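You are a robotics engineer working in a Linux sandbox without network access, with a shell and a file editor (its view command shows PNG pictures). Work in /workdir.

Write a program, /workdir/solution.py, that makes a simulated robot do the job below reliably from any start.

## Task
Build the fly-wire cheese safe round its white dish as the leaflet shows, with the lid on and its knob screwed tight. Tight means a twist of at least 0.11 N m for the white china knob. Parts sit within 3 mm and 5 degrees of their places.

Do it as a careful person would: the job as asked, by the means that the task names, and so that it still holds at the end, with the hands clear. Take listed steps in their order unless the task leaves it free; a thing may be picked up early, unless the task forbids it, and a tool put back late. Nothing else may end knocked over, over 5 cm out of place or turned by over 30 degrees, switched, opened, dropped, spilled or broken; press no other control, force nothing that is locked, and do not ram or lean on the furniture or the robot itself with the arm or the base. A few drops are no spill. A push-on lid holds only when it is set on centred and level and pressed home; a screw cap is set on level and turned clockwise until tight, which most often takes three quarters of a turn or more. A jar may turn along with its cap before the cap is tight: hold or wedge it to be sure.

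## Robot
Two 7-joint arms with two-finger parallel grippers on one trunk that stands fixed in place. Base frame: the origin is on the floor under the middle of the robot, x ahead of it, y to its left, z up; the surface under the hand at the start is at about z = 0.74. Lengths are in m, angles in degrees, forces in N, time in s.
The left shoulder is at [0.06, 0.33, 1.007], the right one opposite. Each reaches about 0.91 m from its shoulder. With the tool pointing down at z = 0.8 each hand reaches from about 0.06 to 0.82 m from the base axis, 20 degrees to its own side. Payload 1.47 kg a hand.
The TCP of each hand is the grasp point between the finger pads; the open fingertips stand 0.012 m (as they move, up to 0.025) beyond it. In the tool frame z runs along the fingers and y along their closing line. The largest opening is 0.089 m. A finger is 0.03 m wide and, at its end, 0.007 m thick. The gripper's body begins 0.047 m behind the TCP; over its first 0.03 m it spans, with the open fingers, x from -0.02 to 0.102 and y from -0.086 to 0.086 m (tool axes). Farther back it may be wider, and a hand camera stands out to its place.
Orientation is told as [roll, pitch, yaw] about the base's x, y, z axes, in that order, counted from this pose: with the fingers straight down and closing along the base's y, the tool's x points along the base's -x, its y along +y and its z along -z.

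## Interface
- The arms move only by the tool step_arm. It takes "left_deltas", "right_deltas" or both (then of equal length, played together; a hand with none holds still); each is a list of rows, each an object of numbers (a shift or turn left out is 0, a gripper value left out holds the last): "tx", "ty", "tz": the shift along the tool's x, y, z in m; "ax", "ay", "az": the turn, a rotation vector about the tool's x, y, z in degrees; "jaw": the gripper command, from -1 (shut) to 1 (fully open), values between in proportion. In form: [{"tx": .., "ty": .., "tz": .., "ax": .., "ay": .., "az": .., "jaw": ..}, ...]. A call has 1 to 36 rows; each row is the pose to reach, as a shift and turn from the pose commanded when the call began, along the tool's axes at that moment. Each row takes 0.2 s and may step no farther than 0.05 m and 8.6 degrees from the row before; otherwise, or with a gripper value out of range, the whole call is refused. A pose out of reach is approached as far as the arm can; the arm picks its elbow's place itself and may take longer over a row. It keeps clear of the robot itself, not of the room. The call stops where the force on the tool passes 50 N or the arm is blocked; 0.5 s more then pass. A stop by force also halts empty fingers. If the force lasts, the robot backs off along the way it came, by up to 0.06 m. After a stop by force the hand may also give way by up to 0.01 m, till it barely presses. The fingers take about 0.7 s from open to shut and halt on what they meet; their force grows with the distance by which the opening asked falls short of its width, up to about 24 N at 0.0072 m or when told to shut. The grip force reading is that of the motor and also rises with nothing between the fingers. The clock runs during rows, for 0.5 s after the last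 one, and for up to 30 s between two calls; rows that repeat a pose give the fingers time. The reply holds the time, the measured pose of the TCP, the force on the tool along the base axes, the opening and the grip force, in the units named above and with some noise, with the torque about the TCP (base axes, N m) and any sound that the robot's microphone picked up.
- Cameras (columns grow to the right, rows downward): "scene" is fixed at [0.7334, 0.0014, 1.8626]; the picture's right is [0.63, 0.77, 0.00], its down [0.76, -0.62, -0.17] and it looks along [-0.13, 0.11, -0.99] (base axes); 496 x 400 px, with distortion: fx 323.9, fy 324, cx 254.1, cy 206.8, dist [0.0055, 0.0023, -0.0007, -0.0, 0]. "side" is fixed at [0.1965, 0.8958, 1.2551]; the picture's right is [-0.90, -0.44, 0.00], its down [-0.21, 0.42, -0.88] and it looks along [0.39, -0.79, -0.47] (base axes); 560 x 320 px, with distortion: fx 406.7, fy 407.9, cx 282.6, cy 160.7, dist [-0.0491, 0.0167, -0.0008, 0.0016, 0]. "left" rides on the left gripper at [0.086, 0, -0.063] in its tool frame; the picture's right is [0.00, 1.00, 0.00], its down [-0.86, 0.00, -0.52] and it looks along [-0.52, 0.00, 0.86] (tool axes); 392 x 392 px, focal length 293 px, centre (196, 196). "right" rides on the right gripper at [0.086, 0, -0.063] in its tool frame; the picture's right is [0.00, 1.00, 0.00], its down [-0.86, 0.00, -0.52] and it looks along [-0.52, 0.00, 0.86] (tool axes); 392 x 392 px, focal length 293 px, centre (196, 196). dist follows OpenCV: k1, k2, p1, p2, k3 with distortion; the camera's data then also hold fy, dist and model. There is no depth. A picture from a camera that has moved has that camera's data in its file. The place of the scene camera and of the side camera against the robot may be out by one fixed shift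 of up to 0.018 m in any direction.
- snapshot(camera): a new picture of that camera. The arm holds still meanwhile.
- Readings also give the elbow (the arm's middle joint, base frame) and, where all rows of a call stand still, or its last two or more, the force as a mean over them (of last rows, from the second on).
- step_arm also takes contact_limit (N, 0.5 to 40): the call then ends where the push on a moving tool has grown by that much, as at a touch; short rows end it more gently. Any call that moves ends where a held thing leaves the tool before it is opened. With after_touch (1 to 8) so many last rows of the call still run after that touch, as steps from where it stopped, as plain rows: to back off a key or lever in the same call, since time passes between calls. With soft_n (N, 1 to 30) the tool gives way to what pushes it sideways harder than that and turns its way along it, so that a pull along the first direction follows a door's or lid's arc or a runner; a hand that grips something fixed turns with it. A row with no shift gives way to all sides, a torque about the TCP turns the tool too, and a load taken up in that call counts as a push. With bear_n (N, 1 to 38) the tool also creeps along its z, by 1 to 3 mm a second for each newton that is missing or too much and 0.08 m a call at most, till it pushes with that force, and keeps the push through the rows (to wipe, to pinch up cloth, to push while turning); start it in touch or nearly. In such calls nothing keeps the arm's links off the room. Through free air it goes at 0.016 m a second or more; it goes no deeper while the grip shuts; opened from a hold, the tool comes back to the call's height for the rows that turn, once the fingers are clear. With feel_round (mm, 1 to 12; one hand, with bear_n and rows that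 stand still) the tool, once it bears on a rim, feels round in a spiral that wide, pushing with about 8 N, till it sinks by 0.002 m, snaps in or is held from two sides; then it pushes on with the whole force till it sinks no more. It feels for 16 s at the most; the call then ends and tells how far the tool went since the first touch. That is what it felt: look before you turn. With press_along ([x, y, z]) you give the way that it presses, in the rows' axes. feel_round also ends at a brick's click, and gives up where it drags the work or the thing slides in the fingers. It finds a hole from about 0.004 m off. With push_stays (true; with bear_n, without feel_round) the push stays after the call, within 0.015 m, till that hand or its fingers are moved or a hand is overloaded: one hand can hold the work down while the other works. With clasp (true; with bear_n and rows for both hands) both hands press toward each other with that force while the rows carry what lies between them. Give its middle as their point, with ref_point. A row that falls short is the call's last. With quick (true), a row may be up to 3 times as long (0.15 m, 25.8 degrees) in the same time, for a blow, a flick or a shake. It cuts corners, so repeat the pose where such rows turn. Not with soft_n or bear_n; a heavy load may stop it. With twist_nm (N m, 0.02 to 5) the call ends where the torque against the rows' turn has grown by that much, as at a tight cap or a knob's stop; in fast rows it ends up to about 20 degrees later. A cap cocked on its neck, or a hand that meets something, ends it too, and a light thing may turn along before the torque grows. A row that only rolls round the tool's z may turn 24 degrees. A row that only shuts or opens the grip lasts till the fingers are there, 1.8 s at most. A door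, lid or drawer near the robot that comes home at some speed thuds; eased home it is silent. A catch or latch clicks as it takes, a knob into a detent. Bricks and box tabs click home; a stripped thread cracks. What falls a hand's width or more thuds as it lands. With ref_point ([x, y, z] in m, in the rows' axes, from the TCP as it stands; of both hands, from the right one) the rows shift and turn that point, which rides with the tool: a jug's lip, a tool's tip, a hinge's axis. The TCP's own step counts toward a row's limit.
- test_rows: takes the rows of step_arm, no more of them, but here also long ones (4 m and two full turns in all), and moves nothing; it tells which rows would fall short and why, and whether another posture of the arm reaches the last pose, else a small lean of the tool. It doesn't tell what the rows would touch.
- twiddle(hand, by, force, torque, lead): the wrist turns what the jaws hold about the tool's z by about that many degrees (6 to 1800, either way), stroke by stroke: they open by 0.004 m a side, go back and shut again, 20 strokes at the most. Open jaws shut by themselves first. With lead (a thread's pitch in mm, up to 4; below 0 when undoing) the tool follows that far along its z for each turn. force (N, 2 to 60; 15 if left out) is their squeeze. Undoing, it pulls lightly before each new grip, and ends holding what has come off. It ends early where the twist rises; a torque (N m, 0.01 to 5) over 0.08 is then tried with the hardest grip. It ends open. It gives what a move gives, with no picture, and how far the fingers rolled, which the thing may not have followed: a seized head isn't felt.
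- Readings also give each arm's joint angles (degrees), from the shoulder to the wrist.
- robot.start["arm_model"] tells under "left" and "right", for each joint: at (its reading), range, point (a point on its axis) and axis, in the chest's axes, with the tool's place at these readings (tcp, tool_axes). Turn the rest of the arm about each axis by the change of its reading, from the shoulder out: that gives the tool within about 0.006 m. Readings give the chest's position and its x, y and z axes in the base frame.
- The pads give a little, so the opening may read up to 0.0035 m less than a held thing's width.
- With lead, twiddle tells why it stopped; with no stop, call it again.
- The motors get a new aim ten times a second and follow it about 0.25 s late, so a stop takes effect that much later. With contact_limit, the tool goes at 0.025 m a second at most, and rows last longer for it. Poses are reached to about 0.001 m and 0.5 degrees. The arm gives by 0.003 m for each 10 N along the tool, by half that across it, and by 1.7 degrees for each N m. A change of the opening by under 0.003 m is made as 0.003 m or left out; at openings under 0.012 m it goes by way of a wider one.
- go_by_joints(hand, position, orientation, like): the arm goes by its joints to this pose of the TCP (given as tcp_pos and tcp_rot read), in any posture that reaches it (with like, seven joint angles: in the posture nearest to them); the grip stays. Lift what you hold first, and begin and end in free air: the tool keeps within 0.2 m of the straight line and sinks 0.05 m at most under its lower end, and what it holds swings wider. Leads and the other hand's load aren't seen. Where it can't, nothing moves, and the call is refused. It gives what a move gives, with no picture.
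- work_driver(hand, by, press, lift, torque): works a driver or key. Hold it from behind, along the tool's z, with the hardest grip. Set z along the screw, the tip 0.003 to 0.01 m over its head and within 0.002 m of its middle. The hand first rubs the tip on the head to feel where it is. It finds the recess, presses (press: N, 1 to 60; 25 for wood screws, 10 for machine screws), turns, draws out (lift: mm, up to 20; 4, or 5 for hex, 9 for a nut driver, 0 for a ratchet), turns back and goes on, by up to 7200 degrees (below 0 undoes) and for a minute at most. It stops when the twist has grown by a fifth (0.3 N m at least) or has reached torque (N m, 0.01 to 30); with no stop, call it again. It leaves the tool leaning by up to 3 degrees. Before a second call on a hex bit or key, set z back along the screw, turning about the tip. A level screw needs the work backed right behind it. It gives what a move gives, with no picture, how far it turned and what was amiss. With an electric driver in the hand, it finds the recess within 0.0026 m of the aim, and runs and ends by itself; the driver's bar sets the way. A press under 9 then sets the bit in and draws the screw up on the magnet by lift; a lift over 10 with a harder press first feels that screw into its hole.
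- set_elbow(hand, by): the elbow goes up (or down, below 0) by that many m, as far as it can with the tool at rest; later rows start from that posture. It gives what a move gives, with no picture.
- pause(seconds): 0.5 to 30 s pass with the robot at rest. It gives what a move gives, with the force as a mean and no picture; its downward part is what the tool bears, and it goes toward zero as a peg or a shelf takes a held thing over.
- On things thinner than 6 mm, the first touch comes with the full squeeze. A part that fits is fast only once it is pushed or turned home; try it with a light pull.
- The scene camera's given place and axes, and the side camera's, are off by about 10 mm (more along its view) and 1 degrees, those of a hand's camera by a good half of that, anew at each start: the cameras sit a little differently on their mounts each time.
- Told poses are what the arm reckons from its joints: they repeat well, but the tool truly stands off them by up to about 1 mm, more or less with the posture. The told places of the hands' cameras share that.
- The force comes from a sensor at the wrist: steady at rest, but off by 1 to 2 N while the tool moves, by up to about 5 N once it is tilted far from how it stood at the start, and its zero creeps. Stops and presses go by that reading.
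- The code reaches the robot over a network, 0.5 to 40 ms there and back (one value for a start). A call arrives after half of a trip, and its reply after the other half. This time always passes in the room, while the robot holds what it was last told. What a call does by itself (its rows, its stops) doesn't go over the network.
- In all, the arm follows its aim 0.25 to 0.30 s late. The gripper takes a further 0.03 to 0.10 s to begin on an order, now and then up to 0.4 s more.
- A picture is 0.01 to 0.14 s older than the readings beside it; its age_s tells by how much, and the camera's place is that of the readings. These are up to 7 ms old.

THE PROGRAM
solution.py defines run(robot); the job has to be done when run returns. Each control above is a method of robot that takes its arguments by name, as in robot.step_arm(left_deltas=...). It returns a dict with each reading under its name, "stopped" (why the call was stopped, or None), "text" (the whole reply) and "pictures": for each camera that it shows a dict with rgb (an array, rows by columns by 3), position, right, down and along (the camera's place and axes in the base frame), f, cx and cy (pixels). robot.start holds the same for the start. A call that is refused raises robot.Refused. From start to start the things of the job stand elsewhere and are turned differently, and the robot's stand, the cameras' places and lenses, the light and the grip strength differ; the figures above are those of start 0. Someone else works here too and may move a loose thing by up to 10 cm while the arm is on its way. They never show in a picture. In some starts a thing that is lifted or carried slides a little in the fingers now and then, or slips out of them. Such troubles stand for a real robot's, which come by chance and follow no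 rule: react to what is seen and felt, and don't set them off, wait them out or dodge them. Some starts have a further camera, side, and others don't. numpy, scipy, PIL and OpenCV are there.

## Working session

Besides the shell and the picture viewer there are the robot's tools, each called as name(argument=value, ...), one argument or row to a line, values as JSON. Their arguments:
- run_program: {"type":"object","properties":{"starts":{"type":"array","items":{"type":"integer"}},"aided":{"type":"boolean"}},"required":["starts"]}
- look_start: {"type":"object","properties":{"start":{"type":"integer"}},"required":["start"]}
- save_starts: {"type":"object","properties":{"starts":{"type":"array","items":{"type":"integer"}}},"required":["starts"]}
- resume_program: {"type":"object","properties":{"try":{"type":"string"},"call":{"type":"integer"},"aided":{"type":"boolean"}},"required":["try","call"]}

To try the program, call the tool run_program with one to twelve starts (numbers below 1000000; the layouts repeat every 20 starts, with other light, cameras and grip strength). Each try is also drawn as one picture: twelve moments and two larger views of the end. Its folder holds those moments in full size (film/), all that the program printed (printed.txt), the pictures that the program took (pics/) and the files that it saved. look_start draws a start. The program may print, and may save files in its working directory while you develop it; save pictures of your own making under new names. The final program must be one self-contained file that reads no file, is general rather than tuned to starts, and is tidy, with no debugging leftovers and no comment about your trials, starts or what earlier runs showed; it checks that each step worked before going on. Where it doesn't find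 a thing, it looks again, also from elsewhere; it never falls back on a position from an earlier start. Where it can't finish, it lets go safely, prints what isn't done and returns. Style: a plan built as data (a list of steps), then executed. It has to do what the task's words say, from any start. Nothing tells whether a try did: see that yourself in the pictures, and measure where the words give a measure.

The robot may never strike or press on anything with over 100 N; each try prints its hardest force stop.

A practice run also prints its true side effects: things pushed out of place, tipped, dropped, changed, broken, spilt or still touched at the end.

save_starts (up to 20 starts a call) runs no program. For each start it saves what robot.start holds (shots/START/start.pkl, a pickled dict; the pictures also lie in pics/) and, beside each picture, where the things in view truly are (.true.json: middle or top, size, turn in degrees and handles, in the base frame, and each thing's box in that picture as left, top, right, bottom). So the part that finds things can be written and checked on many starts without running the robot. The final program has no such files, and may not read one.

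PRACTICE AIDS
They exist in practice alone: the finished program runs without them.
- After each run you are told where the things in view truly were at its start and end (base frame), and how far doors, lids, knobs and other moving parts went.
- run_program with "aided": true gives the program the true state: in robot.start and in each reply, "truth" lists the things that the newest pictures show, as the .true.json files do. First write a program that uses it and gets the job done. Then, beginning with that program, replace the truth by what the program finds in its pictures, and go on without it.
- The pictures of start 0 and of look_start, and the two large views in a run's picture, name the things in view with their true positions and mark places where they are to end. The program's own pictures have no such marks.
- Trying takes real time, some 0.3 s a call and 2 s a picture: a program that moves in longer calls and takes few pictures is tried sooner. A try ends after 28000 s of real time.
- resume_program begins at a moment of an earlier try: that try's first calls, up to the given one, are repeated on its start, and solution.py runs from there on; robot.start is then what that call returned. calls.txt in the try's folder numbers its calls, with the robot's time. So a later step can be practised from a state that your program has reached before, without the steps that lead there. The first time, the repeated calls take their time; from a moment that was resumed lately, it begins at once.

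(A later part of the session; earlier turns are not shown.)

```bash
cd /workdir; cat src/30_search.py src/40_geometry.py src/50_arm.py src/55_parts.py
```

```text
# ---------------------------------------------------------------------------- finding by colour

CELL = 0.004
GRID = np.stack(np.meshgrid(np.arange(0.15, 1.15, CELL), np.arange(-0.76, 0.76, CELL), TABLE, indexing="ij"), -1)[:, :, 0]
# Warmth, greenness and brightness against the table's, and how much each of them varies.
COLOURS = {"oak": ((0.42, 0.04, 0.0), (0.12, 0.06, 0.35)), "green": ((-0.06, 0.16, -0.1), (0.12, 0.06, 0.4)),
           "brown": ((0.23, 0.0, -0.4), (0.11, 0.05, 0.18)), "white": ((0.05, 0.0, 0.25), (0.06, 0.04, 0.12)),
           "paper": ((0.09, 0.0, 0.25), (0.05, 0.03, 0.15)), "table": ((0.0, 0.0, 0.0), (0.05, 0.03, 0.3))}


def tints(picture):
    """The warmth, greenness and brightness of each pixel against those of the table round it."""
    red, green, blue = np.moveaxis(np.log(cv2.GaussianBlur(picture.rgb.astype(np.float32), (0, 0), 0.8) + 6), -1, 0)
    tint = np.stack([red - blue, green - (red + blue) / 2, (red + green + blue) / 3], -1)
    plain = tint[tint[..., 2] > np.percentile(tint[..., 2], 90) - 0.6]
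    plain = plain[plain[:, 1] < np.percentile(plain[:, 1], 75)]
    tint -= np.median(plain[plain[:, 0] < np.percentile(plain[:, 0], 40)], axis=0)
    bare = (np.abs(tint) < (0.03, 0.03, 0.5)).all(-1).astype(np.float32)
    tint[..., 2] -= cv2.GaussianBlur(bare * tint[..., 2], (0, 0), 25) / (cv2.GaussianBlur(bare, (0, 0), 25) + 0.02)
    return tint


def uncovered(picture, things):
    """Which pixels show none of the (shape, pose) pairs."""
    mask = np.ones(picture.rgb.shape[:2], np.float32)
    for shape, place in list(things) + picture.hand():
        for corners in picture.project(shape.corners(place)):
            cv2.fillConvexPoly(mask, cv2.convexHull(np.clip(corners, -2000, 2000).astype(np.int32)), 0)
    return cv2.erode(mask, np.ones((5, 5)))


class Overview:
    """Maps of the table's colours from pictures taken high above it, without the things that are known."""

    def __init__(self, pictures, known=()):
        self.views = [(picture, tints(picture), uncovered(picture, known)) for picture in pictures]
        self.table = np.ones(GRID.shape[:2], bool)
        bare = self.likeness("table") - 0.25
        for axis in (0, 1, 0):
            sums = np.r_[0, np.cumsum((bare * self.table.any(1 - axis, keepdims=True)).sum(axis))]
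            end = np.argmax(sums - np.minimum.accumulate(sums))
            run = (np.arange(len(sums) - 1) >= sums[:end + 1].argmin()) & (np.arange(len(sums) - 1) < end)
            self.table = self.table.any(1 - axis, keepdims=True) & np.expand_dims(run, axis)

    def leave_out(self, things):
        self.views = [(picture, tint, mask * uncovered(picture, things)) for picture, tint, mask in self.views]

    def likeness(self, colour, height=0.0):
        """How well each cell, taken at a height over the table, matches a colour; 0 where it was not seen."""
        middle, width = map(np.float32, COLOURS[colour])
        total, weight = 0.0, 0.05
        for picture, tint, mask in self.views:
            pixels = picture.project(GRID + height * UP)
            seen = sample(mask, pixels) * picture.inside(pixels)
            total = total + seen * sample(np.exp(-0.5 * (((tint - middle) / width) ** 2).sum(-1)), pixels)
            weight = weight + seen
        return (total / weight).astype(np.float32)

    def candidates(self, things, yaws, count=3):
        """The best (score, pose) pairs for a group of (shape, pose) pairs that stands on the table."""
        maps, best, best_yaw = {}, np.full(GRID.shape[:2], -1.0), np.zeros(GRID.shape[:2])
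        for yaw in yaws:
            score = 0
            for layer, kernel in stencils([(shape, pose(yaw=yaw) @ place) for shape, place in things]).items():
                if layer not in maps:
                    maps[layer] = self.likeness(*layer)
                score = score + cv2.filter2D(maps[layer], -1, kernel, borderType=cv2.BORDER_CONSTANT)
            best_yaw[score > best] = yaw
            best = np.maximum(best, score)
        found, best = [], np.where(self.table, best, -1)
        for _ in range(count):
            at = np.unravel_index(best.argmax(), best.shape)
            found.append((best[at], pose(*GRID[at], best_yaw[at])))
            best[np.linalg.norm(GRID - GRID[at], axis=2) < 0.03] = -1
        return found


def stencils(things):
    """For each colour and height in a group's top view, a filter that weighs its patch against the brim round it."""
    tops = sorted(((corners[:, 2].max(), shape.colour, corners[:, :2]) for shape, place in things
                   for corners in shape.corners(place)), key=lambda top: top[0])
    half = int(max(np.abs(outline).max() for _, _, outline in tops) / CELL) + 5
    layers, labels = [], np.full((2 * half + 1, 2 * half + 1), -1, np.int32)
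    for height, colour, outline in tops:
        layer = colour, round(height / 0.015) * 0.015
        layers += [layer] * (layer not in layers)
        hull = cv2.convexHull(np.rint((outline[:, ::-1] / CELL + half) * 16).astype(np.int32))
        cv2.fillConvexPoly(labels, hull, layers.index(layer), shift=4)
    filters, total = {}, 0.0
    for i, layer in enumerate(layers):
        patch = labels == i
        alike = np.isin(labels, [j for j, other in enumerate(layers) if other[0] == layer[0]])
        brim = cv2.dilate(patch.astype(np.uint8), np.ones((9, 9))) * ~alike
        if brim.any() and layer[1] < 0.2:
            weight = min(patch.sum(), brim.sum())
            filters[layer], total = (patch / patch.sum() - brim / brim.sum()) * weight, total + weight
    return {layer: np.float32(kernel / total) for layer, kernel in filters.items()}
# --------------------------------------------------------------------------- reach and clearance

SHOULDERS = {"left": np.array([0.06, 0.33, 1.007]), "right": np.array([0.06, -0.33, 1.007])}
SENSES = {"left": np.array([-1, 1, -1, 1, -1, 1, -1]), "right": np.ones(7)}
LINKS = [(0, 0, 0), (0, 0, 0.293), (0.0525, 0, 0), (-0.0775, 0, 0.3425), (0, 0, 0), (-0.076, 0, 0.097), (0, 0, 0.15)]
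DOWN = np.diag([-1.0, 1.0, -1.0, 1.0])
MOUNT, FOCAL = pose(0.086, 0, -0.063, 90, 0, -31.15), 293
PARKING = (0, -42, 0, 125, 0, 60, 0)


def turns(axis, angles):
    """The 4 x 4 matrices of turns about one axis."""
    cos, sin = np.cos(np.radians(angles)), np.sin(np.radians(angles))
    i, j = (axis + 1) % 3, (axis + 2) % 3
    out = np.tile(np.eye(4), (len(cos), 1, 1))
    out[:, i, i] = out[:, j, j] = cos
    out[:, j, i], out[:, i, j] = sin, -sin
    return out


def link_frames(side, joints):
    """The frame at the end of each link for rows of joint angles; the last one is the tool's."""
    frames = [pose(*SHOULDERS[side])]
    for i, angles in enumerate((np.atleast_2d(joints) * SENSES[side]).T):
        frames.append(frames[-1] @ turns(2 - i % 2, angles) @ pose(*LINKS[i]))
    return frames[1:-1] + [frames[-1] @ pose(yaw=180)]


def solve(side, tools):
    """Elbow-up joint angles for poses of the tool, and the reach to spare (below 0: out of reach)."""
    tools = np.reshape(tools, (-1, 4, 4))
    along = tools[:, :3, 2]
    flange = tools[:, :3, 3] - (LINKS[5][2] + LINKS[6][2]) * along - SHOULDERS[side]
    upper, fore = np.hypot(LINKS[2][0], LINKS[1][2]), np.hypot(LINKS[3][0], LINKS[3][2])
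    forearm = unit(flange * (1, 1, 0))
    for _ in range(14):
        wrist = flange + LINKS[5][0] * unit(forearm - (forearm * along).sum(1, keepdims=True) * along)
        span = np.linalg.norm(wrist, axis=1)
        heading, slope = np.arctan2(wrist[:, 1], wrist[:, 0]), np.arccos(wrist[:, 2] / span)
        bends = [np.arccos(np.clip((a * a + span * span - b * b) / (2 * a * span), -1, 1))
                 for a, b in ((upper, fore), (fore, upper))]
        lift = slope - bends[0] - np.arctan2(LINKS[2][0], LINKS[1][2])
        dip = slope + bends[1] - np.arctan2(LINKS[3][0], LINKS[3][2])
        before, forearm = forearm, np.c_[np.sin(dip) * np.cos(heading), np.sin(dip) * np.sin(heading), np.cos(dip)]
    joints = np.degrees(np.c_[heading, lift, 0 * lift, dip - lift, np.zeros((len(tools), 3))])
    rest = (turns(2, joints[:, 0]) @ turns(1, np.degrees(dip))).transpose(0, 2, 1) @ tools
    joints[:, 4:] = np.degrees(np.c_[np.arctan2(rest[:, 1, 2], rest[:, 0, 2]), np.arccos(np.clip(rest[:, 2, 2], -1, 1)),
                                     np.arctan2(-rest[:, 2, 1], rest[:, 2, 0])])
    within = ((np.abs(joints) < (100, 100, 1, 165, 100, 150, 160)).all(1) & (joints[:, 5] > 20)
              & (np.linalg.norm(forearm - before, axis=1) < 0.01))
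    return joints * SENSES[side], np.where(within, upper + fore - span, -1.0)


def strain(joints, spare):
    """A cost for postures near the arm's limits."""
    limits = np.maximum(np.abs(joints) - (70, 70, 0, 140, 30, 120, 130), 0).sum(1) + np.maximum(40 - joints[:, 5], 0)
    return limits / 40 + np.maximum(0.03 - spare, 0) / 0.02


def hand_balls(opening):
    """Balls (x, y, z, radius) that fill the hand and its camera, in the tool's frame."""
    tip, half = fingertip(opening), opening / 2
    balls = [(0, 0, -0.09, 0.04), (0, 0, -0.13, 0.045), (0, 0, -0.18, 0.05), (0, 0, -0.235, 0.055),
             (0.088, 0, -0.08, 0.028), (0.085, 0, -0.12, 0.018), (0.06, 0, -0.145, 0.02)]
    for sign in (-1, 1):
        balls += [(x, sign * (half + 0.0035), tip - z, 0.0035) for x in (-0.0125, 0, 0.0125) for z in (0.0035, 0.013, 0.026)]
        balls += [(x, sign * (half + 0.008), tip - z, 0.008) for x in (-0.008, 0.008) for z in (0.026, 0.04)]
        balls += [(0, sign * (half + 0.018), tip - 0.058, 0.018), (0, sign * (half / 2 + 0.035), -0.068, 0.025)]
    return np.array(balls)


def arm_balls(side, joints, riders):
    """The middles and radii of balls that fill the arm, and of `riders` on its tool, for rows of joint angles."""
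    frames = link_frames(side, joints)
    shoulder, elbow, wrist, flange = (frames[i][:, :3, 3] for i in (0, 2, 3, 5))
    links = [a + (b - a) * t for a, b in ((shoulder, elbow), (elbow, wrist)) for t in (0.35, 0.7, 1.0)] + [flange]
    riding = riders[:, :3] @ frames[6][:, :3, :3].transpose(0, 2, 1) + frames[6][:, None, :3, 3]
    return np.concatenate([np.stack(links, 1), riding], 1), np.r_[[0.085] * 6, 0.05, riders[:, 3]]


class Obstacles:
    """The blocks of (shape, pose) pairs."""

    def __init__(self, things):
        blocks = [(inverse(place @ pose(*middle)), half) for shape, place in things for middle, half in shape.blocks]
        self.backs = np.array([back[:3] for back, _ in blocks], np.float32).reshape(-1, 3, 4)
        self.halves = np.array([half for _, half in blocks], np.float32).reshape(-1, 3)

    def gaps(self, middles, radii):
        """The least gap to any block for each row of balls."""
        points = middles.astype(np.float32)
        least = np.full(points.shape[:2], 1.0, np.float32)
        for back, half in zip(self.backs, self.halves):
            over = np.abs(points @ back[:, :3].T + back[:, 3]) - half
            outside = np.maximum(over, 0)
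            least = np.minimum(least, np.sqrt(np.einsum("ijk,ijk->ij", outside, outside)) + np.minimum(over.max(2), 0))
        return (least - radii).min(1)


def between(a, b, shares):
    """Poses on the straight way from a to b."""
    turn = Rotation.from_matrix(a[:3, :3].T @ b[:3, :3]).as_rotvec()
    out = np.tile(np.eye(4), (len(shares), 1, 1))
    out[:, :3, :3] = a[:3, :3] @ Rotation.from_rotvec(np.outer(shares, turn)).as_matrix()
    out[:, :3, 3] = a[:3, 3] + np.outer(shares, b[:3, 3] - a[:3, 3])
    return out


def raised(side, tool, by):
    """The tool's pose lifted, and drawn toward the shoulder as far as its reach asks."""
    inward = unit((SHOULDERS[side] - tool[:3, 3]) * (1, 1, 0))
    tries = np.array([shifted(tool, by * UP + step * inward) for step in np.arange(0, 0.2, 0.005)])
    return tries[np.argmax(solve(side, tries)[1] > 0.008)]


def view_pose(mount, target, distance, heading, slant):
    """The tool's pose for a look at a point, from the side of `heading`, `slant` off the vertical."""
    return pose(*target, heading, slant) @ pose(0, 0, distance, -90, 0, 180) @ inverse(mount)


# ------------------------------------------------------------------------------------------ arms

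class Arm:
    """One arm: its readings, the pose that it was last told to take and its camera's place on the tool."""

    def __init__(self, robot, side):
        self.robot, self.side, self.mount = robot, side, MOUNT
        self.parking = np.array(PARKING, float)
        self.read(robot.start)
        self.aim = self.place

    def read(self, reply):
        roll, pitch, yaw = reply[self.side + "_tcp_rot"]
        self.place = pose(*reply[self.side + "_tcp_pos"], yaw, pitch, roll) @ DOWN
        self.joints, self.force, self.torque = (np.array(reply[f"{self.side}_{name}"], float)
                                                for name in ("joint angles", "contact_force", "wrist_torque"))
        self.opening, self.stopped = reply[self.side + "_opening"], reply.get("stopped")

    @property
    def wrist(self):
        """The last joint's angle, counted about the tool's z."""
        return SENSES[self.side][6] * self.joints[6]

    def play(self, rows, goal, **options):
        """Plays rows that lead to `goal`; tells whether they ran to their end."""
        self.read(self.robot.step_arm(**{self.side + "_deltas": rows}, **options))
        arrived = not self.stopped and "bear_n" not in options and apart(self.place, goal)[0] < 0.005
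        self.aim = goal if arrived else self.place
        return arrived

    def slide(self, goal, step=0.02, turn=6.0, **options):
        """Moves straight to a pose; tells whether it got there."""
        way = inverse(self.aim) @ goal
        twist = Rotation.from_matrix(way[:3, :3]).as_rotvec(degrees=True)
        count = int(np.clip(np.ceil(max(np.linalg.norm(way[:3, 3]) / step, np.linalg.norm(twist) / turn)), 1, 36))
        rows = [dict(zip(("tx", "ty", "tz", "ax", "ay", "az"), map(float, np.r_[way[:3, 3], twist] * (i + 1) / count)))
                for i in range(count)]
        return self.play(rows, goal, **options)

    def roll(self, angle, step, sink=0.0, **options):
        """Turns about the tool's z while it advances along it."""
        count = max(1, int(np.ceil(abs(angle) / step)))
        rows = [{"az": float(angle * (i + 1) / count), "tz": float(sink * (i + 1) / count)} for i in range(count)]
        return self.play(rows, self.aim @ pose(z=sink, yaw=angle), **options)

    def bear(self, force, **options):
        """Presses straight down."""
        self.play([{}] * 8, self.aim, bear_n=force, press_along=(-self.aim[2, :3]).tolist(), **options)

    def swing(self, joints):
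        """Goes to a posture by the joints or, where that is refused, along the same way in rows."""
        goal = link_frames(self.side, joints)[-1][0]
        angles = Rotation.from_matrix((goal @ DOWN)[:3, :3]).as_euler("xyz", degrees=True)
        for _ in range(3):
            try:
                self.read(self.robot.go_by_joints(hand=self.side, position=goal[:3, 3].tolist(),
                                                  orientation=angles.tolist(), like=list(map(float, joints))))
            except self.robot.Refused:
                for tool in link_frames(self.side, np.linspace(self.joints, joints, 8))[-1][1:]:
                    self.slide(tool)
                    if self.stopped:
                        break
            self.aim = self.place if self.stopped else goal
            if self.stopped:
                raise Trouble(f"the {self.side} arm was stopped on its way")
            if np.abs(self.joints - joints).max() < 15:
                break

    def jaws(self, opening):
        self.play([{"jaw": float(np.clip(2 * opening / WIDEST - 1, -1, 1))}] * 2, self.aim)

    def rest(self, seconds=0.5):
        self.read(self.robot.pause(seconds=seconds))

    def snapshot(self):
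        self.rest()
        return self.robot.snapshot(camera=self.side)["pictures"][self.side]
# ----------------------------------------------------------------------------- how parts are held

class Handling:
    """How a kind of part is gripped and where it belongs.

    `pinches` are the tool's poses, in the part's frame, at the point that the pads close on; the TCP is
    `depth` behind it. The tool may take `tilts` about its closing line, each with a shift of that point.
    The jaws come `opening` wide and read `width` on the part, which may then sit off by `slack`.
    Its `seats` are poses on the part of kind `holder`, at any of its `turns`; it meets them `entry` above.
    """

    def __init__(self, pinches, depth, tilts, opening, width, slack, holder=None, seats=(), entry=0.0, turns=(0,)):
        self.depth, self.opening, self.width, self.slack = depth, opening, width, np.array(slack)
        self.holder, self.seats, self.entry = holder, list(seats), entry
        self.turns = np.array([pose(yaw=yaw) for yaw in turns])
        options = list(product(pinches, (0, 180), tilts))
        self.grips = np.array([pinch @ pose(yaw=flip) @ pose(*tilts[tilt], pitch=tilt) @ pose(z=-depth)
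                               for pinch, flip, tilt in options])
        tilts = np.array([tilt for _, _, tilt in options])
        self.upright = tilts == 0
        # A tilt that brings the camera over the part shows less of it.
        self.costs = (tilts / 25) ** 2 + np.maximum(tilts, 0) / 12


def about(pinch, step, end=360):
    """A pinch turned about the part's upright axis."""
    return [pose(yaw=yaw) @ pinch @ DOWN for yaw in range(0, end, step)]


def both_ways(rises):
    """Tilts to either side, each with the rise that keeps the finger's corner clear."""
    return {sign * tilt: (0, 0, -rise) for tilt, rise in rises.items() for sign in (1, -1)}


QUARTERS, ANY_WAY, STRAIGHT = range(0, 360, 90), range(0, 360, 30), {0: (0, 0, 0)}
HANDLING = {
    "base": Handling(about(pose(0, -0.0583, 0.0167), 90), 0.0213, STRAIGHT, 0.075, 0.0597, [0] * 6),
    "dish": Handling(about(pose(0, -0.0415, 0.017, roll=20), 20), 0.0253, STRAIGHT, 0.022, 0.0072,
                     [0.002, 0.001, 0.003, 2, 2, 3], "base", [pose(z=BASE_TOP - RECESS_DEPTH)], RECESS_DEPTH, ANY_WAY),
    "post": Handling(about(pose(z=0.094), 90, 180), 0.006, both_ways({0: 0, 20: 0, 35: 0}), 0.035, 0.02,
                     [0.0005, 0.0002, 0.003, 0.3, 2, 0.3],
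                     "base", [pose(yaw=yaw) @ pose(-PITCH, -PITCH, BASE_TOP) for yaw in QUARTERS], TENON),
    "panel": Handling(about(pose(z=0.096), 360), 0.006, {0: (0.008, 0, 0), -15: (0.02, 0, 0), -30: (0.032, 0, 0)},
                      0.025, 0.006, [0, 0.0002, 0.003, 0.2, 2, 0.2],
                      "base", [pose(yaw=yaw) @ pose(0, -PITCH, BASE_TOP) for yaw in QUARTERS], POST_LENGTH, (0, 180)),
    "frame": Handling(about(pose(0, -0.0725, 0.0075), 90), 0.02, both_ways({0: 0, 20: 0.003}), 0.04, 0.025,
                      [0.001, 0.0003, 0.003, 0.4, 2, 1], "base", [pose(z=BASE_TOP + POST_LENGTH)], PEG, QUARTERS),
    "lid": Handling(about(pose(z=0.0215), 30, 180), 0.02, both_ways({0: 0, 20: 0.004, 30: 0.005}), 0.04, 0.024,
                    [0.0015, 0.0002, 0.003, 2, 2, 0.5], "frame", [pose(z=FRAME_TOP - PLUG)], PLUG, QUARTERS),
    "knob": Handling(about(pose(z=0.019), 30, 180), 0.016, both_ways({0: 0, 20: 0, 35: 0}), 0.05, 0.0316,
                     [0.001, 0.0002, 0.003, 0, 2, 1.5], "lid", [pose(z=BOSS_TOP + 0.0063)], 0.005, ANY_WAY),
}
```

```bash
cd /workdir; cat src/60_scene.py src/70_planning.py
```

```text
# --------------------------------------------------------------------------------- what is known

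class Thing:
    """A thing and its pose on what holds it: another thing, an arm or, with None, the table."""

    def __init__(self, kind, holder=None, local=None):
        self.kind, self.shape, self.holder, self.local = kind, SHAPES[kind], holder, local
        self.rack, self.seat = holder, None

    @property
    def place(self):
        return self.local if self.holder is None else self.holder.place @ self.local

    def put(self, holder, place):
        self.holder, self.local = holder, place if holder is None else inverse(holder.place) @ place

    def chain(self):
        """This thing and what bears it, down to an arm or None."""
        return [self] + (self.holder.chain() if isinstance(self.holder, Thing) else [self.holder])

    @property
    def root(self):
        return self.chain()[-2]


def pairs(things, origin=np.eye(4)):
    return [(thing.shape, inverse(origin) @ thing.place) for thing in things]


# What stands on the table, in the order of the search, and the turn after which it looks the same.
KIT = {"base": 90, "frame": 90, "lid": 90, "panel_rack": 180, "post_rack": 180, "leaflet": 36, "dish": 0, "knob": 0}
ON_TABLE = np.array([0.003, 0.003, 0, 1.5, 0, 0])
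IN_SEAT = np.array([0.001, 0.001, 0.0015, 1, 1, 1])


class Scene:
    """The arms, the things and the wall, as far as they are known."""

    def __init__(self, robot):
        self.arms = [Arm(robot, side) for side in ("left", "right")]
        self.things = [Thing(kind) for kind in KIT]
        for kind, slots in SLOTS.items():
            self.things += [Thing(kind, self.one(kind + "_rack"), slot) for slot in slots]
        self.table, self.wall, self.homes, self.calibrated = None, -1.0, {}, False

    def all(self, kind):
        return [thing for thing in self.things if thing.kind == kind]

    def one(self, kind):
        return self.all(kind)[0]

    def group(self, holder):
        """A thing with all that it bears, or all that an arm holds."""
        return [thing for thing in self.things if holder in thing.chain()]

    def standing(self, without=()):
        return [thing for thing in self.group(None) if thing.root.local is not None and thing not in without]

    def other(self, arm):
        return self.arms[1 - self.arms.index(arm)]

    def room(self):
        """The table and the wall beside it, with the switch on the wall."""
        room = Shape("table").block(0.5, 1.0, TABLE - 0.5, TABLE - 0.003, x=0.7)
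        room.block(1.5, 0.2, 0, 2, y=self.wall - 0.2).block(1.5, 0.2, 1.08, 1.22, y=self.wall - 0.185)
        return [(room, np.eye(4))]

    def obstacles(self, arm, without=()):
        other, body = self.other(arm), Shape("white")
        middles, radii = arm_balls(other.side, other.parking, hand_balls(WIDEST))
        for (x, y, z), radius in zip(middles[0][radii > 0.02], radii[radii > 0.02]):
            body.block(radius, radius, z - radius, z + radius, x, y)
        return Obstacles(pairs(self.standing(without)) + self.room() + [(body, np.eye(4))])

    def riders(self, arm):
        """Balls that fill the hand and what it holds, even if that slides down a little, in the tool's frame."""
        balls = [hand_balls(arm.opening)]
        for (shape, place), sag in product(pairs(self.group(arm), arm.place), (0, 0.01)):
            points = carry(place @ pose(z=-sag), shape.skeleton())
            balls.append(np.c_[points, np.zeros(len(points))])
        return np.concatenate(balls)

    def look(self, arm):
        return Picture(arm.snapshot(), arm, self.group(arm))

    def cover(self, pictures, without):
        return {picture: pairs(self.standing(without)) + picture.hand(without) for picture in pictures}

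    def measure(self, pictures, thing, doubt, pivot=None, search=True, by=None):
        """Fits a thing by moving it about `pivot` (in its holder's frame); it is judged `by` all that it bears."""
        judged, doubt = by or self.group(thing), np.asarray(doubt, float)
        pivot, rest = (thing.local, np.eye(4)) if pivot is None else (pivot, inverse(pivot) @ thing.local)

        def layout(x):
            move = np.zeros(6)
            move[doubt > 0] = x
            thing.local = pivot @ pose(*move) @ rest
            return [(picture, picture.camera, *pair) for pair in pairs(judged) for picture in pictures]

        fit = Fit(layout, doubt[doubt > 0], self.cover(pictures, judged), search)
        layout(fit.x)
        return fit

    def confirm(self, pictures, thing, doubt, pivot=None, by=None, widths=(0, 1, 3), drops=(), sure=0.55):
        """Measures a thing, near its pose, more widely and lower by `drops`; if it is not there, it keeps its pose."""
        start, best, found = thing.local, 0.0, None
        for width, drop in [(width, 0.0) for width in widths] + [(1, drop) for drop in drops]:
            if best < 0.95:
                thing.local = start @ pose(z=-drop)
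                fit = self.measure(pictures, thing, max(width, 1) * np.asarray(doubt), pivot, width > 0, by)
                better = fit.count > 12 and fit.support > best + 0.015 * width + 2 * drop
                if better and (fit.support > sure + 0.015 * width or (width < 2 and fit.nearness > 0.65)):
                    best, found = fit.support, thing.local
        thing.local = start if found is None else found
        return found is not None

    def stands(self, pictures, thing):
        """Measures a thing on the table in the pictures of the nearer arm, or else in those of the other."""
        arms = sorted(self.arms, key=lambda arm: np.linalg.norm(SHOULDERS[arm.side] - thing.place[:3, 3]))
        return any(self.confirm([p for p in pictures if p.arm is arm], thing, ON_TABLE) for arm in arms)

    def search(self, pictures, roughly=False):
        """Measures all that stands on the table, and finds what is not where it was; tells what is missing."""
        roots = [thing for thing in self.things if thing.holder is None]
        lost = [root for root in roots if root.local is None or not self.stands(pictures, root)]
        overview = Overview(pictures, pairs(thing for thing in self.standing() if thing.root not in lost))
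        if self.table is None:
            self.table = GRID[overview.table].min(0)[:2], GRID[overview.table].max(0)[:2]
            self.wall = self.table[0][1] - 0.012
        missing = []
        for root in lost:
            before, half = root.local, KIT.get(root.kind, 360) / 2
            root.local = np.eye(4)
            yaws = np.arange(-half, half + 1, 3 if root.kind == "leaflet" else 6) + (0 if before is None else yaw_of(before))
            for _, root.local in overview.candidates(pairs(self.group(root)), yaws):
                if roughly or root.kind == "leaflet" or self.stands(pictures, root):
                    overview.leave_out(pairs(self.group(root)))
                    self.homes[root] = root.local
                    break
            else:
                root.local = before
                if any(thing.kind in HANDLING for thing in self.group(root)):
                    missing.append(root.kind)
        return missing

    def calibrate(self, pictures, things=()):
        """Finds a camera's place on its tool from its pictures of the fingers and of flat things on the table."""
        arm, best = pictures[0].arm, None
        starts = [MOUNT @ pose(*shift) for shift in product((0, -0.006, 0.006), (0, -0.006, 0.006), (0, -0.008, 0.008))]
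        doubt = [0.001, 0.001, 0.001] if things else [0.003, 0.003, 0.005]
        for start in [arm.mount] * 3 if things else starts:
            def layout(x):
                moved = [(thing.shape, thing.place @ pose(dx, dy, 0, yaw))
                         for thing, (dx, dy, yaw) in zip(things, x[6:].reshape(-1, 3))]
                return [(picture, picture.tool @ start @ pose(*x[:6]), *pair)
                        for picture in pictures for pair in moved + [(picture.fingers, picture.tool)]]

            fit = Fit(layout, doubt + [0.4] * 3 + [0.003, 0.003, 2] * len(things), self.cover(pictures, things))
            if best is None or fit.merit > best.merit:
                best, arm.mount = fit, start @ pose(*fit.x[:6])
            if best.support > 0.85:
                return
            doubt = [2 * entry for entry in doubt] if things else doubt
        if best.support < 0.7:
            raise Trouble(f"the {arm.side} camera's pictures do not fit")
# -------------------------------------------------------------------------------- grips and ways

VIEW_BACK, HOVER, LIFT = 0.055, 0.025, 0.035
LEAST_GAP, LEAST_SPARE = 0.004, 0.006


def effort(arm, stages, opening=0.0, obstacles=None):
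    """The cost of each option, given as a row of the tool's poses; infinite if out of reach or in the way."""
    stages = np.stack(stages, -3)
    joints, spare = solve(arm.side, stages)
    cost = np.where(spare > LEAST_SPARE, strain(joints, spare), np.inf).reshape(-1, stages.shape[-3]).max(1)
    joints = joints.reshape(len(cost), -1, 7)
    cost[np.ptp(joints, axis=1).max(1) > 60] = np.inf
    able = np.isfinite(cost)
    if obstacles is not None and able.any():
        gaps = obstacles.gaps(*arm_balls(arm.side, joints[able].reshape(-1, 7), hand_balls(opening)))
        gaps = gaps.reshape(able.sum(), -1).min(1)
        cost[able] += np.where(gaps > LEAST_GAP, np.maximum(0.02 - gaps, 0) / 0.01, np.inf)
    return cost.reshape(stages.shape[:-3])


def grip_costs(scene, arm, thing):
    """The cost of taking a thing by each of its grips."""
    how = HANDLING[thing.kind]
    tools = thing.place @ how.grips
    stages = [tools @ pose(z=-VIEW_BACK), tools, pose(z=LIFT) @ tools]
    return effort(arm, stages, how.opening, scene.obstacles(arm, [thing])) + how.costs


def seat_costs(scene, arm, thing, goals, locals_, entry):
    """The cost of setting a thing on each goal (rows) from each of its poses in the hand (columns)."""
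    how = HANDLING[thing.kind]
    tools = np.asarray(goals)[:, None] @ np.linalg.inv(locals_)
    stages = [pose(z=entry + HOVER) @ tools, tools, tools @ pose(z=-VIEW_BACK)]
    return effort(arm, stages, how.opening, scene.obstacles(arm, [thing]))


def choose(scene, thing, goals, upright=False, sliding=False):
    """The cost, arm and grip of the easiest way to bring a thing to one of the goals."""
    how, options = HANDLING[thing.kind], []
    for arm in scene.arms:
        costs = np.where(upright & ~how.upright, np.inf, grip_costs(scene, arm, thing))
        able = np.isfinite(costs)
        if able.any() and sliding:
            tools = [place @ how.grips[able] for place in between(thing.place, goals[0], (0, 0.5, 1))]
            costs[able] += effort(arm, tools, how.opening, scene.obstacles(arm, scene.group(thing.root)))
        elif able.any():
            costs[able] += seat_costs(scene, arm, thing, goals, np.linalg.inv(how.grips[able]), how.entry).min(0)
        options.append((costs.min(), arm, how.grips[costs.argmin()]))
    return min(options, key=lambda option: option[0])


def lookout(scene, thing, tool, guides):
    """A pose at or somewhat above `tool` from which the camera sees enough of the guides past a held part."""
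    arm, turn = thing.holder, pose(yaw=yaw_of(tool))
    shifts = carry(turn, [(0, 0, 0), *product((0, -0.02, 0.02, -0.04, 0.04), (0, -0.03, 0.03), (0.025, 0.06, 0.1))])
    tools = np.array([shifted(tool, shift) for shift in shifts])
    costs = effort(arm, [tools], arm.opening, scene.obstacles(arm)) + np.linalg.norm(shifts, axis=1) / 0.04
    for i in np.flatnonzero(np.isfinite(costs)):
        camera, sight = tools[i] @ arm.mount, np.zeros((2, 2))
        cover = pairs(scene.standing()) + [(finger_shape(arm.opening), tools[i]), (thing.shape, tools[i] @ thing.local)]
        for shape, place in pairs(guides):
            points, ways = shape.outline(carry(inverse(place), camera[:3, 3]), FOCAL)
            points, ways = carry(place, points), ways @ place[:3, :3].T
            seen = carry(inverse(camera), points)
            shown = (np.abs(seen[:, :2]) < 0.62 * seen[:, 2:]).all(1) & ~hidden(points, camera[:3, 3], cover)
            normals = unit(np.cross(ways, points - camera[:3, 3]))[shown, :2]
            sight += normals.T @ normals
        costs[i] += 20 / (np.linalg.eigvalsh(sight)[0] + 1)
    return tools[costs.argmin()]


def route(scene, arm, goal):
    """Postures by way of which the arm gets to a posture, clear of everything."""
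    obstacles, riders = scene.obstacles(arm), scene.riders(arm)
    ends = np.array([arm.joints, goal])
    tools = link_frames(arm.side, ends)[-1]
    end_gaps = obstacles.gaps(*arm_balls(arm.side, ends, riders))
    legs = {}

    def leg(a, b):
        if (a.tobytes(), b.tobytes()) not in legs:
            joints = np.linspace(a, b, 3 + int((np.abs(b - a) * (1, 1, 1, 1, 0.5, 0.5, 0.3)).max() / 1.5))
            gaps = obstacles.gaps(*arm_balls(arm.side, joints, riders))
            off = np.linalg.norm(link_frames(arm.side, joints)[-1][:, None, :3, 3] - tools[:, :3, 3], axis=2)
            wanted = np.minimum(0.04, (end_gaps + 0.3 * off).min(1))
            clear = (gaps > np.minimum(0.008, (end_gaps - 0.002 + 0.1 * off).min(1))).all()
            legs[a.tobytes(), b.tobytes()] = 1 + 200 * np.maximum(wanted - gaps, 0).max() if clear else np.inf
        return legs[a.tobytes(), b.tobytes()]

    def above(tool):
        rises = [height - tool[2, 3] for height in (0.88, 0.94, 1.0, 1.06, 1.12, 1.18) if height > tool[2, 3] + 0.02]
        postures = [solve(arm.side, raised(arm.side, tool, rise)) for rise in rises]
        return [[]] + [[joints[0]] for joints, spare in postures if spare[0] > 0]

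    ways = [up + middle + down + [ends[1]]
            for middle in ([], [np.array(PARKING, float)]) for up in above(tools[0]) for down in above(tools[1])]
    best_cost, best = np.inf, None
    for way in sorted(ways, key=len):
        cost = len(way)
        for a, b in zip([ends[0]] + way, way):
            cost += leg(a, b) - 1 if cost < best_cost else 0
        if cost < best_cost:
            best_cost, best = cost, way
    if best is None:
        raise Trouble(f"no clear way was found for the {arm.side} arm")
    return best


def room_for(scene, thing, places, around):
    """The gap between a thing at each of these places and the table's edge or the (shape, pose) pairs around."""
    hx, hy, _ = thing.shape.corners(np.eye(4)).max((0, 1))
    footprint = np.array(list(product(spread(-hx, hx, 0.02), spread(-hy, hy, 0.02), [0.008])))
    points = footprint @ places[:, :3, :3].transpose(0, 2, 1) + places[:, None, :3, 3]
    edge = np.minimum(points[..., :2] - scene.table[0], scene.table[1] - points[..., :2]).min((1, 2))
    return np.minimum(Obstacles(around).gaps(points, 0.0), edge + 0.005)


def free_spots(scene, thing, near, reserved=()):
    """Places on the table with room for a part and well within reach, the best ones first."""
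    spots = np.array([pose(x, y, TABLE, yaw_of(near)) for x, y in product(*map(spread, *scene.table, (0.012, 0.012)))])
    reach = np.min([np.linalg.norm(spots[:, :2, 3] - at[:2], axis=1) for at in SHOULDERS.values()], 0)
    gaps = room_for(scene, thing, spots, pairs(scene.standing([thing])) + list(reserved))
    costs = np.linalg.norm((spots - near)[:, :2, 3], axis=1) / 0.2 + np.maximum(np.abs(reach - 0.5) - 0.1, 0) / 0.03
    costs += np.where(gaps > 0.007, np.maximum(0.06 - gaps, 0) / 0.02 + 0.02 / np.maximum(gaps, 0.007), np.inf)
    return spots[np.argsort(costs)[:min(120, np.isfinite(costs).sum())]]


def ease_of_building(scene, places):
    """The cost of reaching all seats that are still free, with the base at each of these places."""
    total, offsets = np.zeros(len(places)), {"base": np.eye(4)}
    for kind, how in HANDLING.items():
        loose = [thing for thing in scene.all(kind) if thing.seat is None]
        if how.seats:
            offsets[kind] = offsets[how.holder] @ how.seats[0]
        if how.seats and loose:
            side = min(SHOULDERS, key=lambda side: np.linalg.norm(SHOULDERS[side] - loose[0].place[:3, 3]))
            usable = how.upright | (kind != "knob")
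            for seat in free_seats(scene, kind):
                goals = pose(z=how.entry + HOVER) @ places @ offsets[how.holder] @ how.seats[seat]
                joints, spare = solve(side, goals[:, None] @ how.grips[usable])
                costs = np.where(spare > LEAST_SPARE + 0.004, strain(joints, spare), 30).reshape(len(places), -1)
                total += (costs + how.costs[usable]).min(1)
    return total


def free_seats(scene, kind):
    return [i for i in range(len(HANDLING[kind].seats)) if all(thing.seat != i for thing in scene.all(kind))]


def slides(scene, thing, shifts, yaws, movable=()):
    """Places that a thing can slide to in a straight line, with their costs and the movable things in the way."""
    moves = np.array([(x, y, yaw) for x, y, yaw in product(shifts, shifts, yaws)])
    ways = np.array([[shifted(thing.place @ pose(yaw=share * yaw), (share * x, share * y, 0)) for x, y, yaw in moves]
                     for share in np.linspace(0, 1, 5)])

    def crowding(things):
        gaps = np.array([room_for(scene, thing, places, pairs(things)) for places in ways])
        return np.where((gaps > np.minimum(0.012, gaps[0] - 0.001)).all(0), np.maximum(0.04 - gaps[-1], 0) / 0.02, np.inf)

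    costs = np.hypot(*moves.T[:2]) / 0.05 + np.abs(moves[:, 2]) / 20 + 3 * np.any(moves, axis=1)
    costs += crowding(scene.standing([*scene.group(thing), *movable]))
    ways, costs = ways[:, np.isfinite(costs)], costs[np.isfinite(costs)]
    hindrances = np.array([crowding([other]) for other in movable]).reshape(-1, len(costs))
    in_the_way = [[other for other, cost in zip(movable, column) if cost == np.inf] for column in hindrances.T]
    return ways[-1], costs + np.minimum(hindrances, 4).sum(0), in_the_way
```

```bash
cd /workdir; cat src/80_skills.py
```

```text
# ---------------------------------------------------------------------------------------- skills

def drive(scene, arm, joints):
    """Takes an arm to a posture by a clear way, and minds what it holds."""
    if np.abs(arm.joints - joints).max() > 1:
        for posture in route(scene, arm, joints):
            arm.swing(posture)
            check_hold(scene, arm)


def park(scene, arm):
    drive(scene, arm, arm.parking)


def travel(scene, arm, tool):
    """Takes an arm to a pose of its tool, with the other arm out of the way."""
    joints, spare = solve(arm.side, tool)
    if spare[0] < 0:
        raise Trouble(f"a place is out of the {arm.side} arm's reach")
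    park(scene, scene.other(arm))
    if apart(arm.place, tool)[0] < 0.012 and np.abs(arm.joints - joints[0]).max() < 15:
        arm.slide(tool)
    else:
        drive(scene, arm, joints[0])


def held(scene, arm):
    return next((thing for thing in scene.things if thing.holder is arm), None)


def lose(thing):
    """Notes that a part has fallen; it is to be looked for on the table."""
    thing.seat = None
    thing.put(None, pose(*thing.place[:2, 3], TABLE, yaw_of(thing.place)))


def check_hold(scene, arm):
    thing = held(scene, arm)
    if thing and arm.opening < HANDLING[thing.kind].width - 0.004:
        lose(thing)
        raise Trouble(f"the {thing.kind} has slipped out of the fingers")


def survey_pictures(scene, arm, shift=(0.0, 0.0)):
    out, pictures = np.sign(SHOULDERS[arm.side][1]), []
    if not held(scene, arm):
        arm.jaws(WIDEST)
    for x, y, heading, slant in ((0.6, 0.28, 0, -5), (0.55, 0.05, -90, 0), (0.55, 0.27, 90, 0)):
        travel(scene, arm, view_pose(MOUNT, (x + shift[0], (y + shift[1]) * out, TABLE), 0.55, heading * out, slant))
        pictures.append(scene.look(arm))
    return pictures


def survey(scene):
    """Looks over the table with both hands, again from elsewhere if need be, till all things are found."""
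    for shift in ((0.0, 0.0), (-0.1, -0.03), (-0.02, 0.05)):
        views = [survey_pictures(scene, arm, shift) for arm in scene.arms]
        if not scene.calibrated:
            for pictures in views:
                scene.calibrate(pictures)
            scene.search(sum(views, []), roughly=True)
            for pictures in views:
                scene.calibrate(pictures, [scene.one(kind) for kind in ("base", "frame", "lid")])
            scene.calibrated = True
            turn_parking_outward(scene)
        missing = scene.search(sum(views, []))
        if not missing:
            return
    raise Trouble("not found: " + ", ".join(missing))


def turn_parking_outward(scene):
    """Has each arm wait as far to its own side as the wall lets it."""
    for arm in scene.arms:
        postures = np.array([(heading, *PARKING[1:]) for heading in range(-30, 1, 5)], float)
        gaps = Obstacles(scene.room()).gaps(*arm_balls(arm.side, postures, hand_balls(WIDEST)))
        arm.parking = postures[np.argmax(np.minimum(gaps, 0.05))]


def observe(scene, arm, thing):
    """Looks at a thing and measures it with all that it stands together with."""
    picture = scene.look(arm)
    if not scene.confirm([picture], thing.root, ON_TABLE):
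        raise Trouble(f"the {thing.root.kind} is not where it was")
    return picture


def find_grooves(picture, post):
    """Turns a post's pose by quarter turns till its grooves lie where the picture is dark."""
    light, scores = np.log(picture.rgb.astype(np.float32).mean(2) + 3), []
    for yaw in QUARTERS:
        side = post.place @ pose(yaw=yaw)
        facing = unit(carry(inverse(side), picture.camera[:3, 3])[:2])[0]
        spots = [(0.01, 0.07), (0.01, 0.095)] if facing > 0.7 else [(0.007, POST_LENGTH), (0.008, POST_LENGTH)]
        points = carry(side, [[(x, y, z) for x, z in spots] for y in (-0.007, 0, 0.007)])
        left, middle, right = sample(light, picture.project(points)).mean(1)
        scores.append((facing > -0.7) * ((left + right) / 2 - middle - 0.3))
    post.local = post.local @ pose(yaw=QUARTERS[np.argmax(scores + np.roll(scores, -1))])


def take(scene, thing, chooser):
    """Grips a thing as `chooser` proposes, once a close look has shown it to be where it is expected."""
    how = HANDLING[thing.kind]
    for _ in range(5):
        cost, arm, grip = chooser()
        if not np.isfinite(cost):
            raise Trouble(f"no grip was found for the {thing.kind}")
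        expected = thing.place
        arm.jaws(how.opening)
        travel(scene, arm, expected @ grip @ pose(z=-VIEW_BACK))
        picture = observe(scene, arm, thing)
        if thing.kind == "post":
            find_grooves(picture, thing)
        if np.less(apart(expected, thing.place), (0.005, 4)).all():
            break
    else:
        raise Trouble(f"the {thing.kind} keeps showing elsewhere")
    tool = thing.place @ grip
    arm.slide(tool @ pose(z=-0.04))
    if arm.slide(tool, 0.004, contact_limit=8):
        arm.jaws(0)
        if abs(arm.opening - how.width) < 0.003:
            return arm, grip
        arm.jaws(how.opening)
    arm.slide(tool @ pose(z=-VIEW_BACK))
    raise Trouble(f"the {thing.kind} was not gripped")


def pick_up(scene, thing, goals, upright=False):
    arm, grip = take(scene, thing, lambda: choose(scene, thing, goals(), upright))
    miss = inverse(arm.place) @ thing.place @ grip
    thing.holder, thing.local = arm, pose(miss[0, 3], 0, miss[2, 3], pitch=pitch_of(miss)) @ inverse(grip)
    arm.slide(shifted(arm.aim, LIFT * UP), 0.006)
    check_hold(scene, arm)


def let_go(arm, thing, holder, place):
    arm.jaws(HANDLING[thing.kind].opening)
    thing.put(holder, place)
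    arm.slide(arm.aim @ pose(z=-VIEW_BACK), 0.01)


def measure_in_hand(scene, picture, thing):
    """Measures how far a part has slid and swung in the fingers; tells whether it was seen."""
    how = HANDLING[thing.kind]
    pinch = pose(z=how.depth, pitch=pitch_of(-thing.local))
    seen = scene.confirm([picture], thing, how.slack, pinch, drops=(0.006, 0.012, 0.018), sure=0.4)
    if seen and thing.kind == "panel":
        find_toe(picture, thing)
    return seen


def find_toe(picture, panel):
    """Swings a held panel's pose till its near lower corner lies where its green ends in the picture."""
    end = np.sign(panel.local[0, 0]) * PANEL_HALF
    hinge, angles = pose(0.85 * end, 0, PANEL_HEIGHT), np.sign(end) * np.arange(6, -6, -0.05)
    swings = np.array([hinge @ pose(pitch=angle) @ inverse(hinge) for angle in angles])
    toes = np.array([(end, y, BEVEL, 1) for y in (-0.001, 0, 0.001)]) @ (panel.place @ swings).transpose(0, 2, 1)
    pixels = picture.project(toes[..., :3])
    colours = sample(picture.rgb.astype(np.float32), pixels, cv2.INTER_CUBIC).mean(1).clip(0) + 3
    tint = np.log(colours / colours[:, 1:2]) * (1, 0, 0.6)
    unlike = np.linalg.norm(tint - np.median(tint[:20], axis=0), axis=1)
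    if unlike.max() > 0.11:
        border = np.argmax(unlike > unlike[np.argmax(unlike > 0.11):][:14].max() / 2)
        rise = np.gradient(sample(picture.colours, pixels, cv2.INTER_CUBIC)[..., 0].mean(1))
        rise *= np.exp(-((np.arange(len(rise)) - border - 2) / 7) ** 2)
        panel.local = panel.local @ swings[rise.argmax() if rise.max() > 0.55 * picture.grain else border]


def line_up(scene, thing, guides, close):
    """Measures, in one picture, a held part and the things that it meets first on the way into its seat."""
    arm, root = thing.holder, guides[0].root
    check_hold(scene, arm)
    picture = scene.look(arm)
    if not (close or scene.confirm([picture], root, ON_TABLE) or scene.confirm([picture], root, ON_TABLE, by=guides)):
        raise Trouble(f"the {root.kind} is not where it was")
    if not measure_in_hand(scene, picture, thing):
        raise Trouble(f"the {thing.kind} is not seen as it should lie in the fingers")
    scene.confirm([picture], root, [0.001, 0.001, 0, 0, 0, 0], by=guides, widths=(0, 1))


def lower(arm, thing, goal, entry):
    """Lowers a held thing till it rests or catches; tells how far above the goal that is."""
    def height():
        return thing.place[2, 3] - goal[2, 3]

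    free = arm.torque
    for end, step, limit in ((max(entry - 0.01, -0.008), 0.002, 3), (-0.008, 0.004, 5)):
        for _ in range(3):
            before = height()
            arrived = arm.slide(shifted(arm.aim, (end - before) * UP), step, contact_limit=limit)
            if thing.kind == "panel" and abs((arm.torque - free) @ arm.place[:3, 1]) > 0.16:
                return height()
            if arrived:
                break
            if height() < 0.002 or before - height() < 0.0007:
                return height()
    return height()


def insert(scene, thing, holder, seats, entry):
    """Brings a held part over the easiest of some seats, lines it up by sight, lowers it home and lets go."""
    arm = thing.holder
    costs = seat_costs(scene, arm, thing, holder.place @ seats, thing.local[None], entry)[:, 0]
    if not np.isfinite(costs.min()):
        raise Trouble(f"the {thing.kind}'s seat is out of reach with this grip")
    local, home, guides = seats[costs.argmin()], min(entry / 2, 0.007), [holder]
    if holder.kind == "base" and thing.kind in ("panel", "frame"):
        guides = [post for post in scene.all("post") if np.linalg.norm((post.local - local)[:2, 3]) < 0.11]

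    def over(height):
        return shifted(holder.place @ local, (entry + height) * UP) @ inverse(thing.local)

    for _ in range(4):
        travel(scene, arm, lookout(scene, thing, over(HOVER), guides))
        line_up(scene, thing, guides, close=False)
        for _ in range(3):
            arm.slide(over(0.02), 0.015)
            arm.slide(over(0.005), 0.005, contact_limit=5)
            line_up(scene, thing, guides, close=True)
            if np.less(apart(thing.place, over(0.005) @ thing.local), (0.0025, 1.5)).all():
                break
            arm.slide(shifted(arm.aim, 0.012 * UP))
        arm.slide(over(0.003))
        above = lower(arm, thing, holder.place @ local, entry)
        if above > home and thing.kind in ("post", "frame", "knob"):
            arm.bear(8, feel_round=3)
            above = thing.place[2, 3] - (holder.place @ local)[2, 3]
        if above < home:
            return let_go(arm, thing, holder, holder.place @ local)
        arm.slide(shifted(arm.aim, (entry + HOVER - above) * UP), 0.006)
    raise Trouble(f"the {thing.kind} does not go into its seat")


def looks_at(scene, arm, thing):
    """Pictures of a thing: from where the arm is, and then from two other sides."""
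    yield scene.look(arm)
    middle, headings = thing.shape.corners(thing.place).mean((0, 1)), np.arange(0, 360, 30)
    views = np.array([view_pose(arm.mount, middle, 0.24, heading, 35) for heading in headings])
    costs = effort(arm, [views], arm.opening, scene.obstacles(arm))
    for _ in range(2):
        if np.isfinite(costs.min()):
            travel(scene, arm, views[costs.argmin()])
            yield scene.look(arm)
            costs[np.cos(np.radians(headings - headings[costs.argmin()])) > 0.6] = np.inf


def check_seated(scene, arm, thing):
    """Measures a part that has just been let go; it has to lie at its seat."""
    local, found = thing.local, None
    for picture in looks_at(scene, arm, thing):
        if scene.confirm([picture], thing.root, ON_TABLE) and scene.confirm([picture], thing, IN_SEAT):
            found, thing.local = thing.local, local
            if np.less(apart(found, local), (0.003, 4)).all():
                if thing.kind in ("dish", "frame", "lid"):
                    thing.local = pose(*found[:2, 3], local[2, 3], yaw_of(found))
                return
    if found is None:
        lose(thing)
        raise Trouble(f"the {thing.kind} is not in its seat")
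    thing.local = found
    raise Trouble(f"the {thing.kind} does not lie as it should")


def set_down(scene, thing, spots):
    """Sets a held part on the table at the first of these spots that its arm can serve."""
    arm, foot = thing.holder, thing.shape.corners(np.eye(4))[..., 2].min()
    for spot in spots:
        goals = np.array([spot @ pose(z=-foot, yaw=yaw) for yaw in QUARTERS])
        costs = seat_costs(scene, arm, thing, goals, thing.local[None], 0.0)[:, 0]
        if np.isfinite(costs.min()):
            goal = goals[costs.argmin()]
            travel(scene, arm, shifted(goal, HOVER * UP) @ inverse(thing.local))
            measure_in_hand(scene, scene.look(arm), thing)
            arm.slide(shifted(goal, 0.015 * UP) @ inverse(thing.local))
            if lower(arm, thing, goal, 0.0) > 0.008:
                arm.slide(shifted(arm.aim, LIFT * UP), 0.006)
                raise Trouble(f"something is in the way under the {thing.kind}")
            return let_go(arm, thing, None, goal)
    raise Trouble(f"no free spot was found for the {thing.kind}")


def put_back(scene, thing):
    """Puts a held part into a free slot of its rack, or else on the table near where it first lay."""
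    if thing.rack:
        taken = [other.local for other in scene.all(thing.kind) if other.holder is thing.rack]
        slots = [slot for slot in SLOTS[thing.kind] if all(apart(slot, other)[0] > 0.01 for other in taken)]
        insert(scene, thing, thing.rack, np.array([slot @ pose(yaw=yaw) for slot in slots for yaw in (0, 180)]), RACK_ENTRY)
    else:
        set_down(scene, thing, free_spots(scene, thing, scene.homes[thing]))


def shove(scene, handle, place):
    """Slides what `handle` stands in, or is, to another place on the table."""
    root = handle.root
    arm, _ = take(scene, handle, lambda: shove_grip(scene, handle, place))
    offset = inverse(root.place) @ arm.aim
    if handle is root:
        arm.slide(shifted(arm.aim, 0.003 * UP), 0.002)
    arm.slide(shifted(place, 0.003 * UP * (handle is root)) @ offset, 0.006, 2.0, contact_limit=20)
    root.local = pose(*(arm.place @ inverse(offset))[:2, 3], TABLE, yaw_of(arm.place @ inverse(offset)))
    if handle is root:
        arm.slide(shifted(arm.aim, -0.003 * UP), 0.002)
    let_go(arm, handle, handle.holder, handle.place)
    observe(scene, arm, root)


def shove_grip(scene, handle, place):
    return choose(scene, handle, [place @ inverse(handle.root.place) @ handle.place], upright=True, sliding=True)
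```

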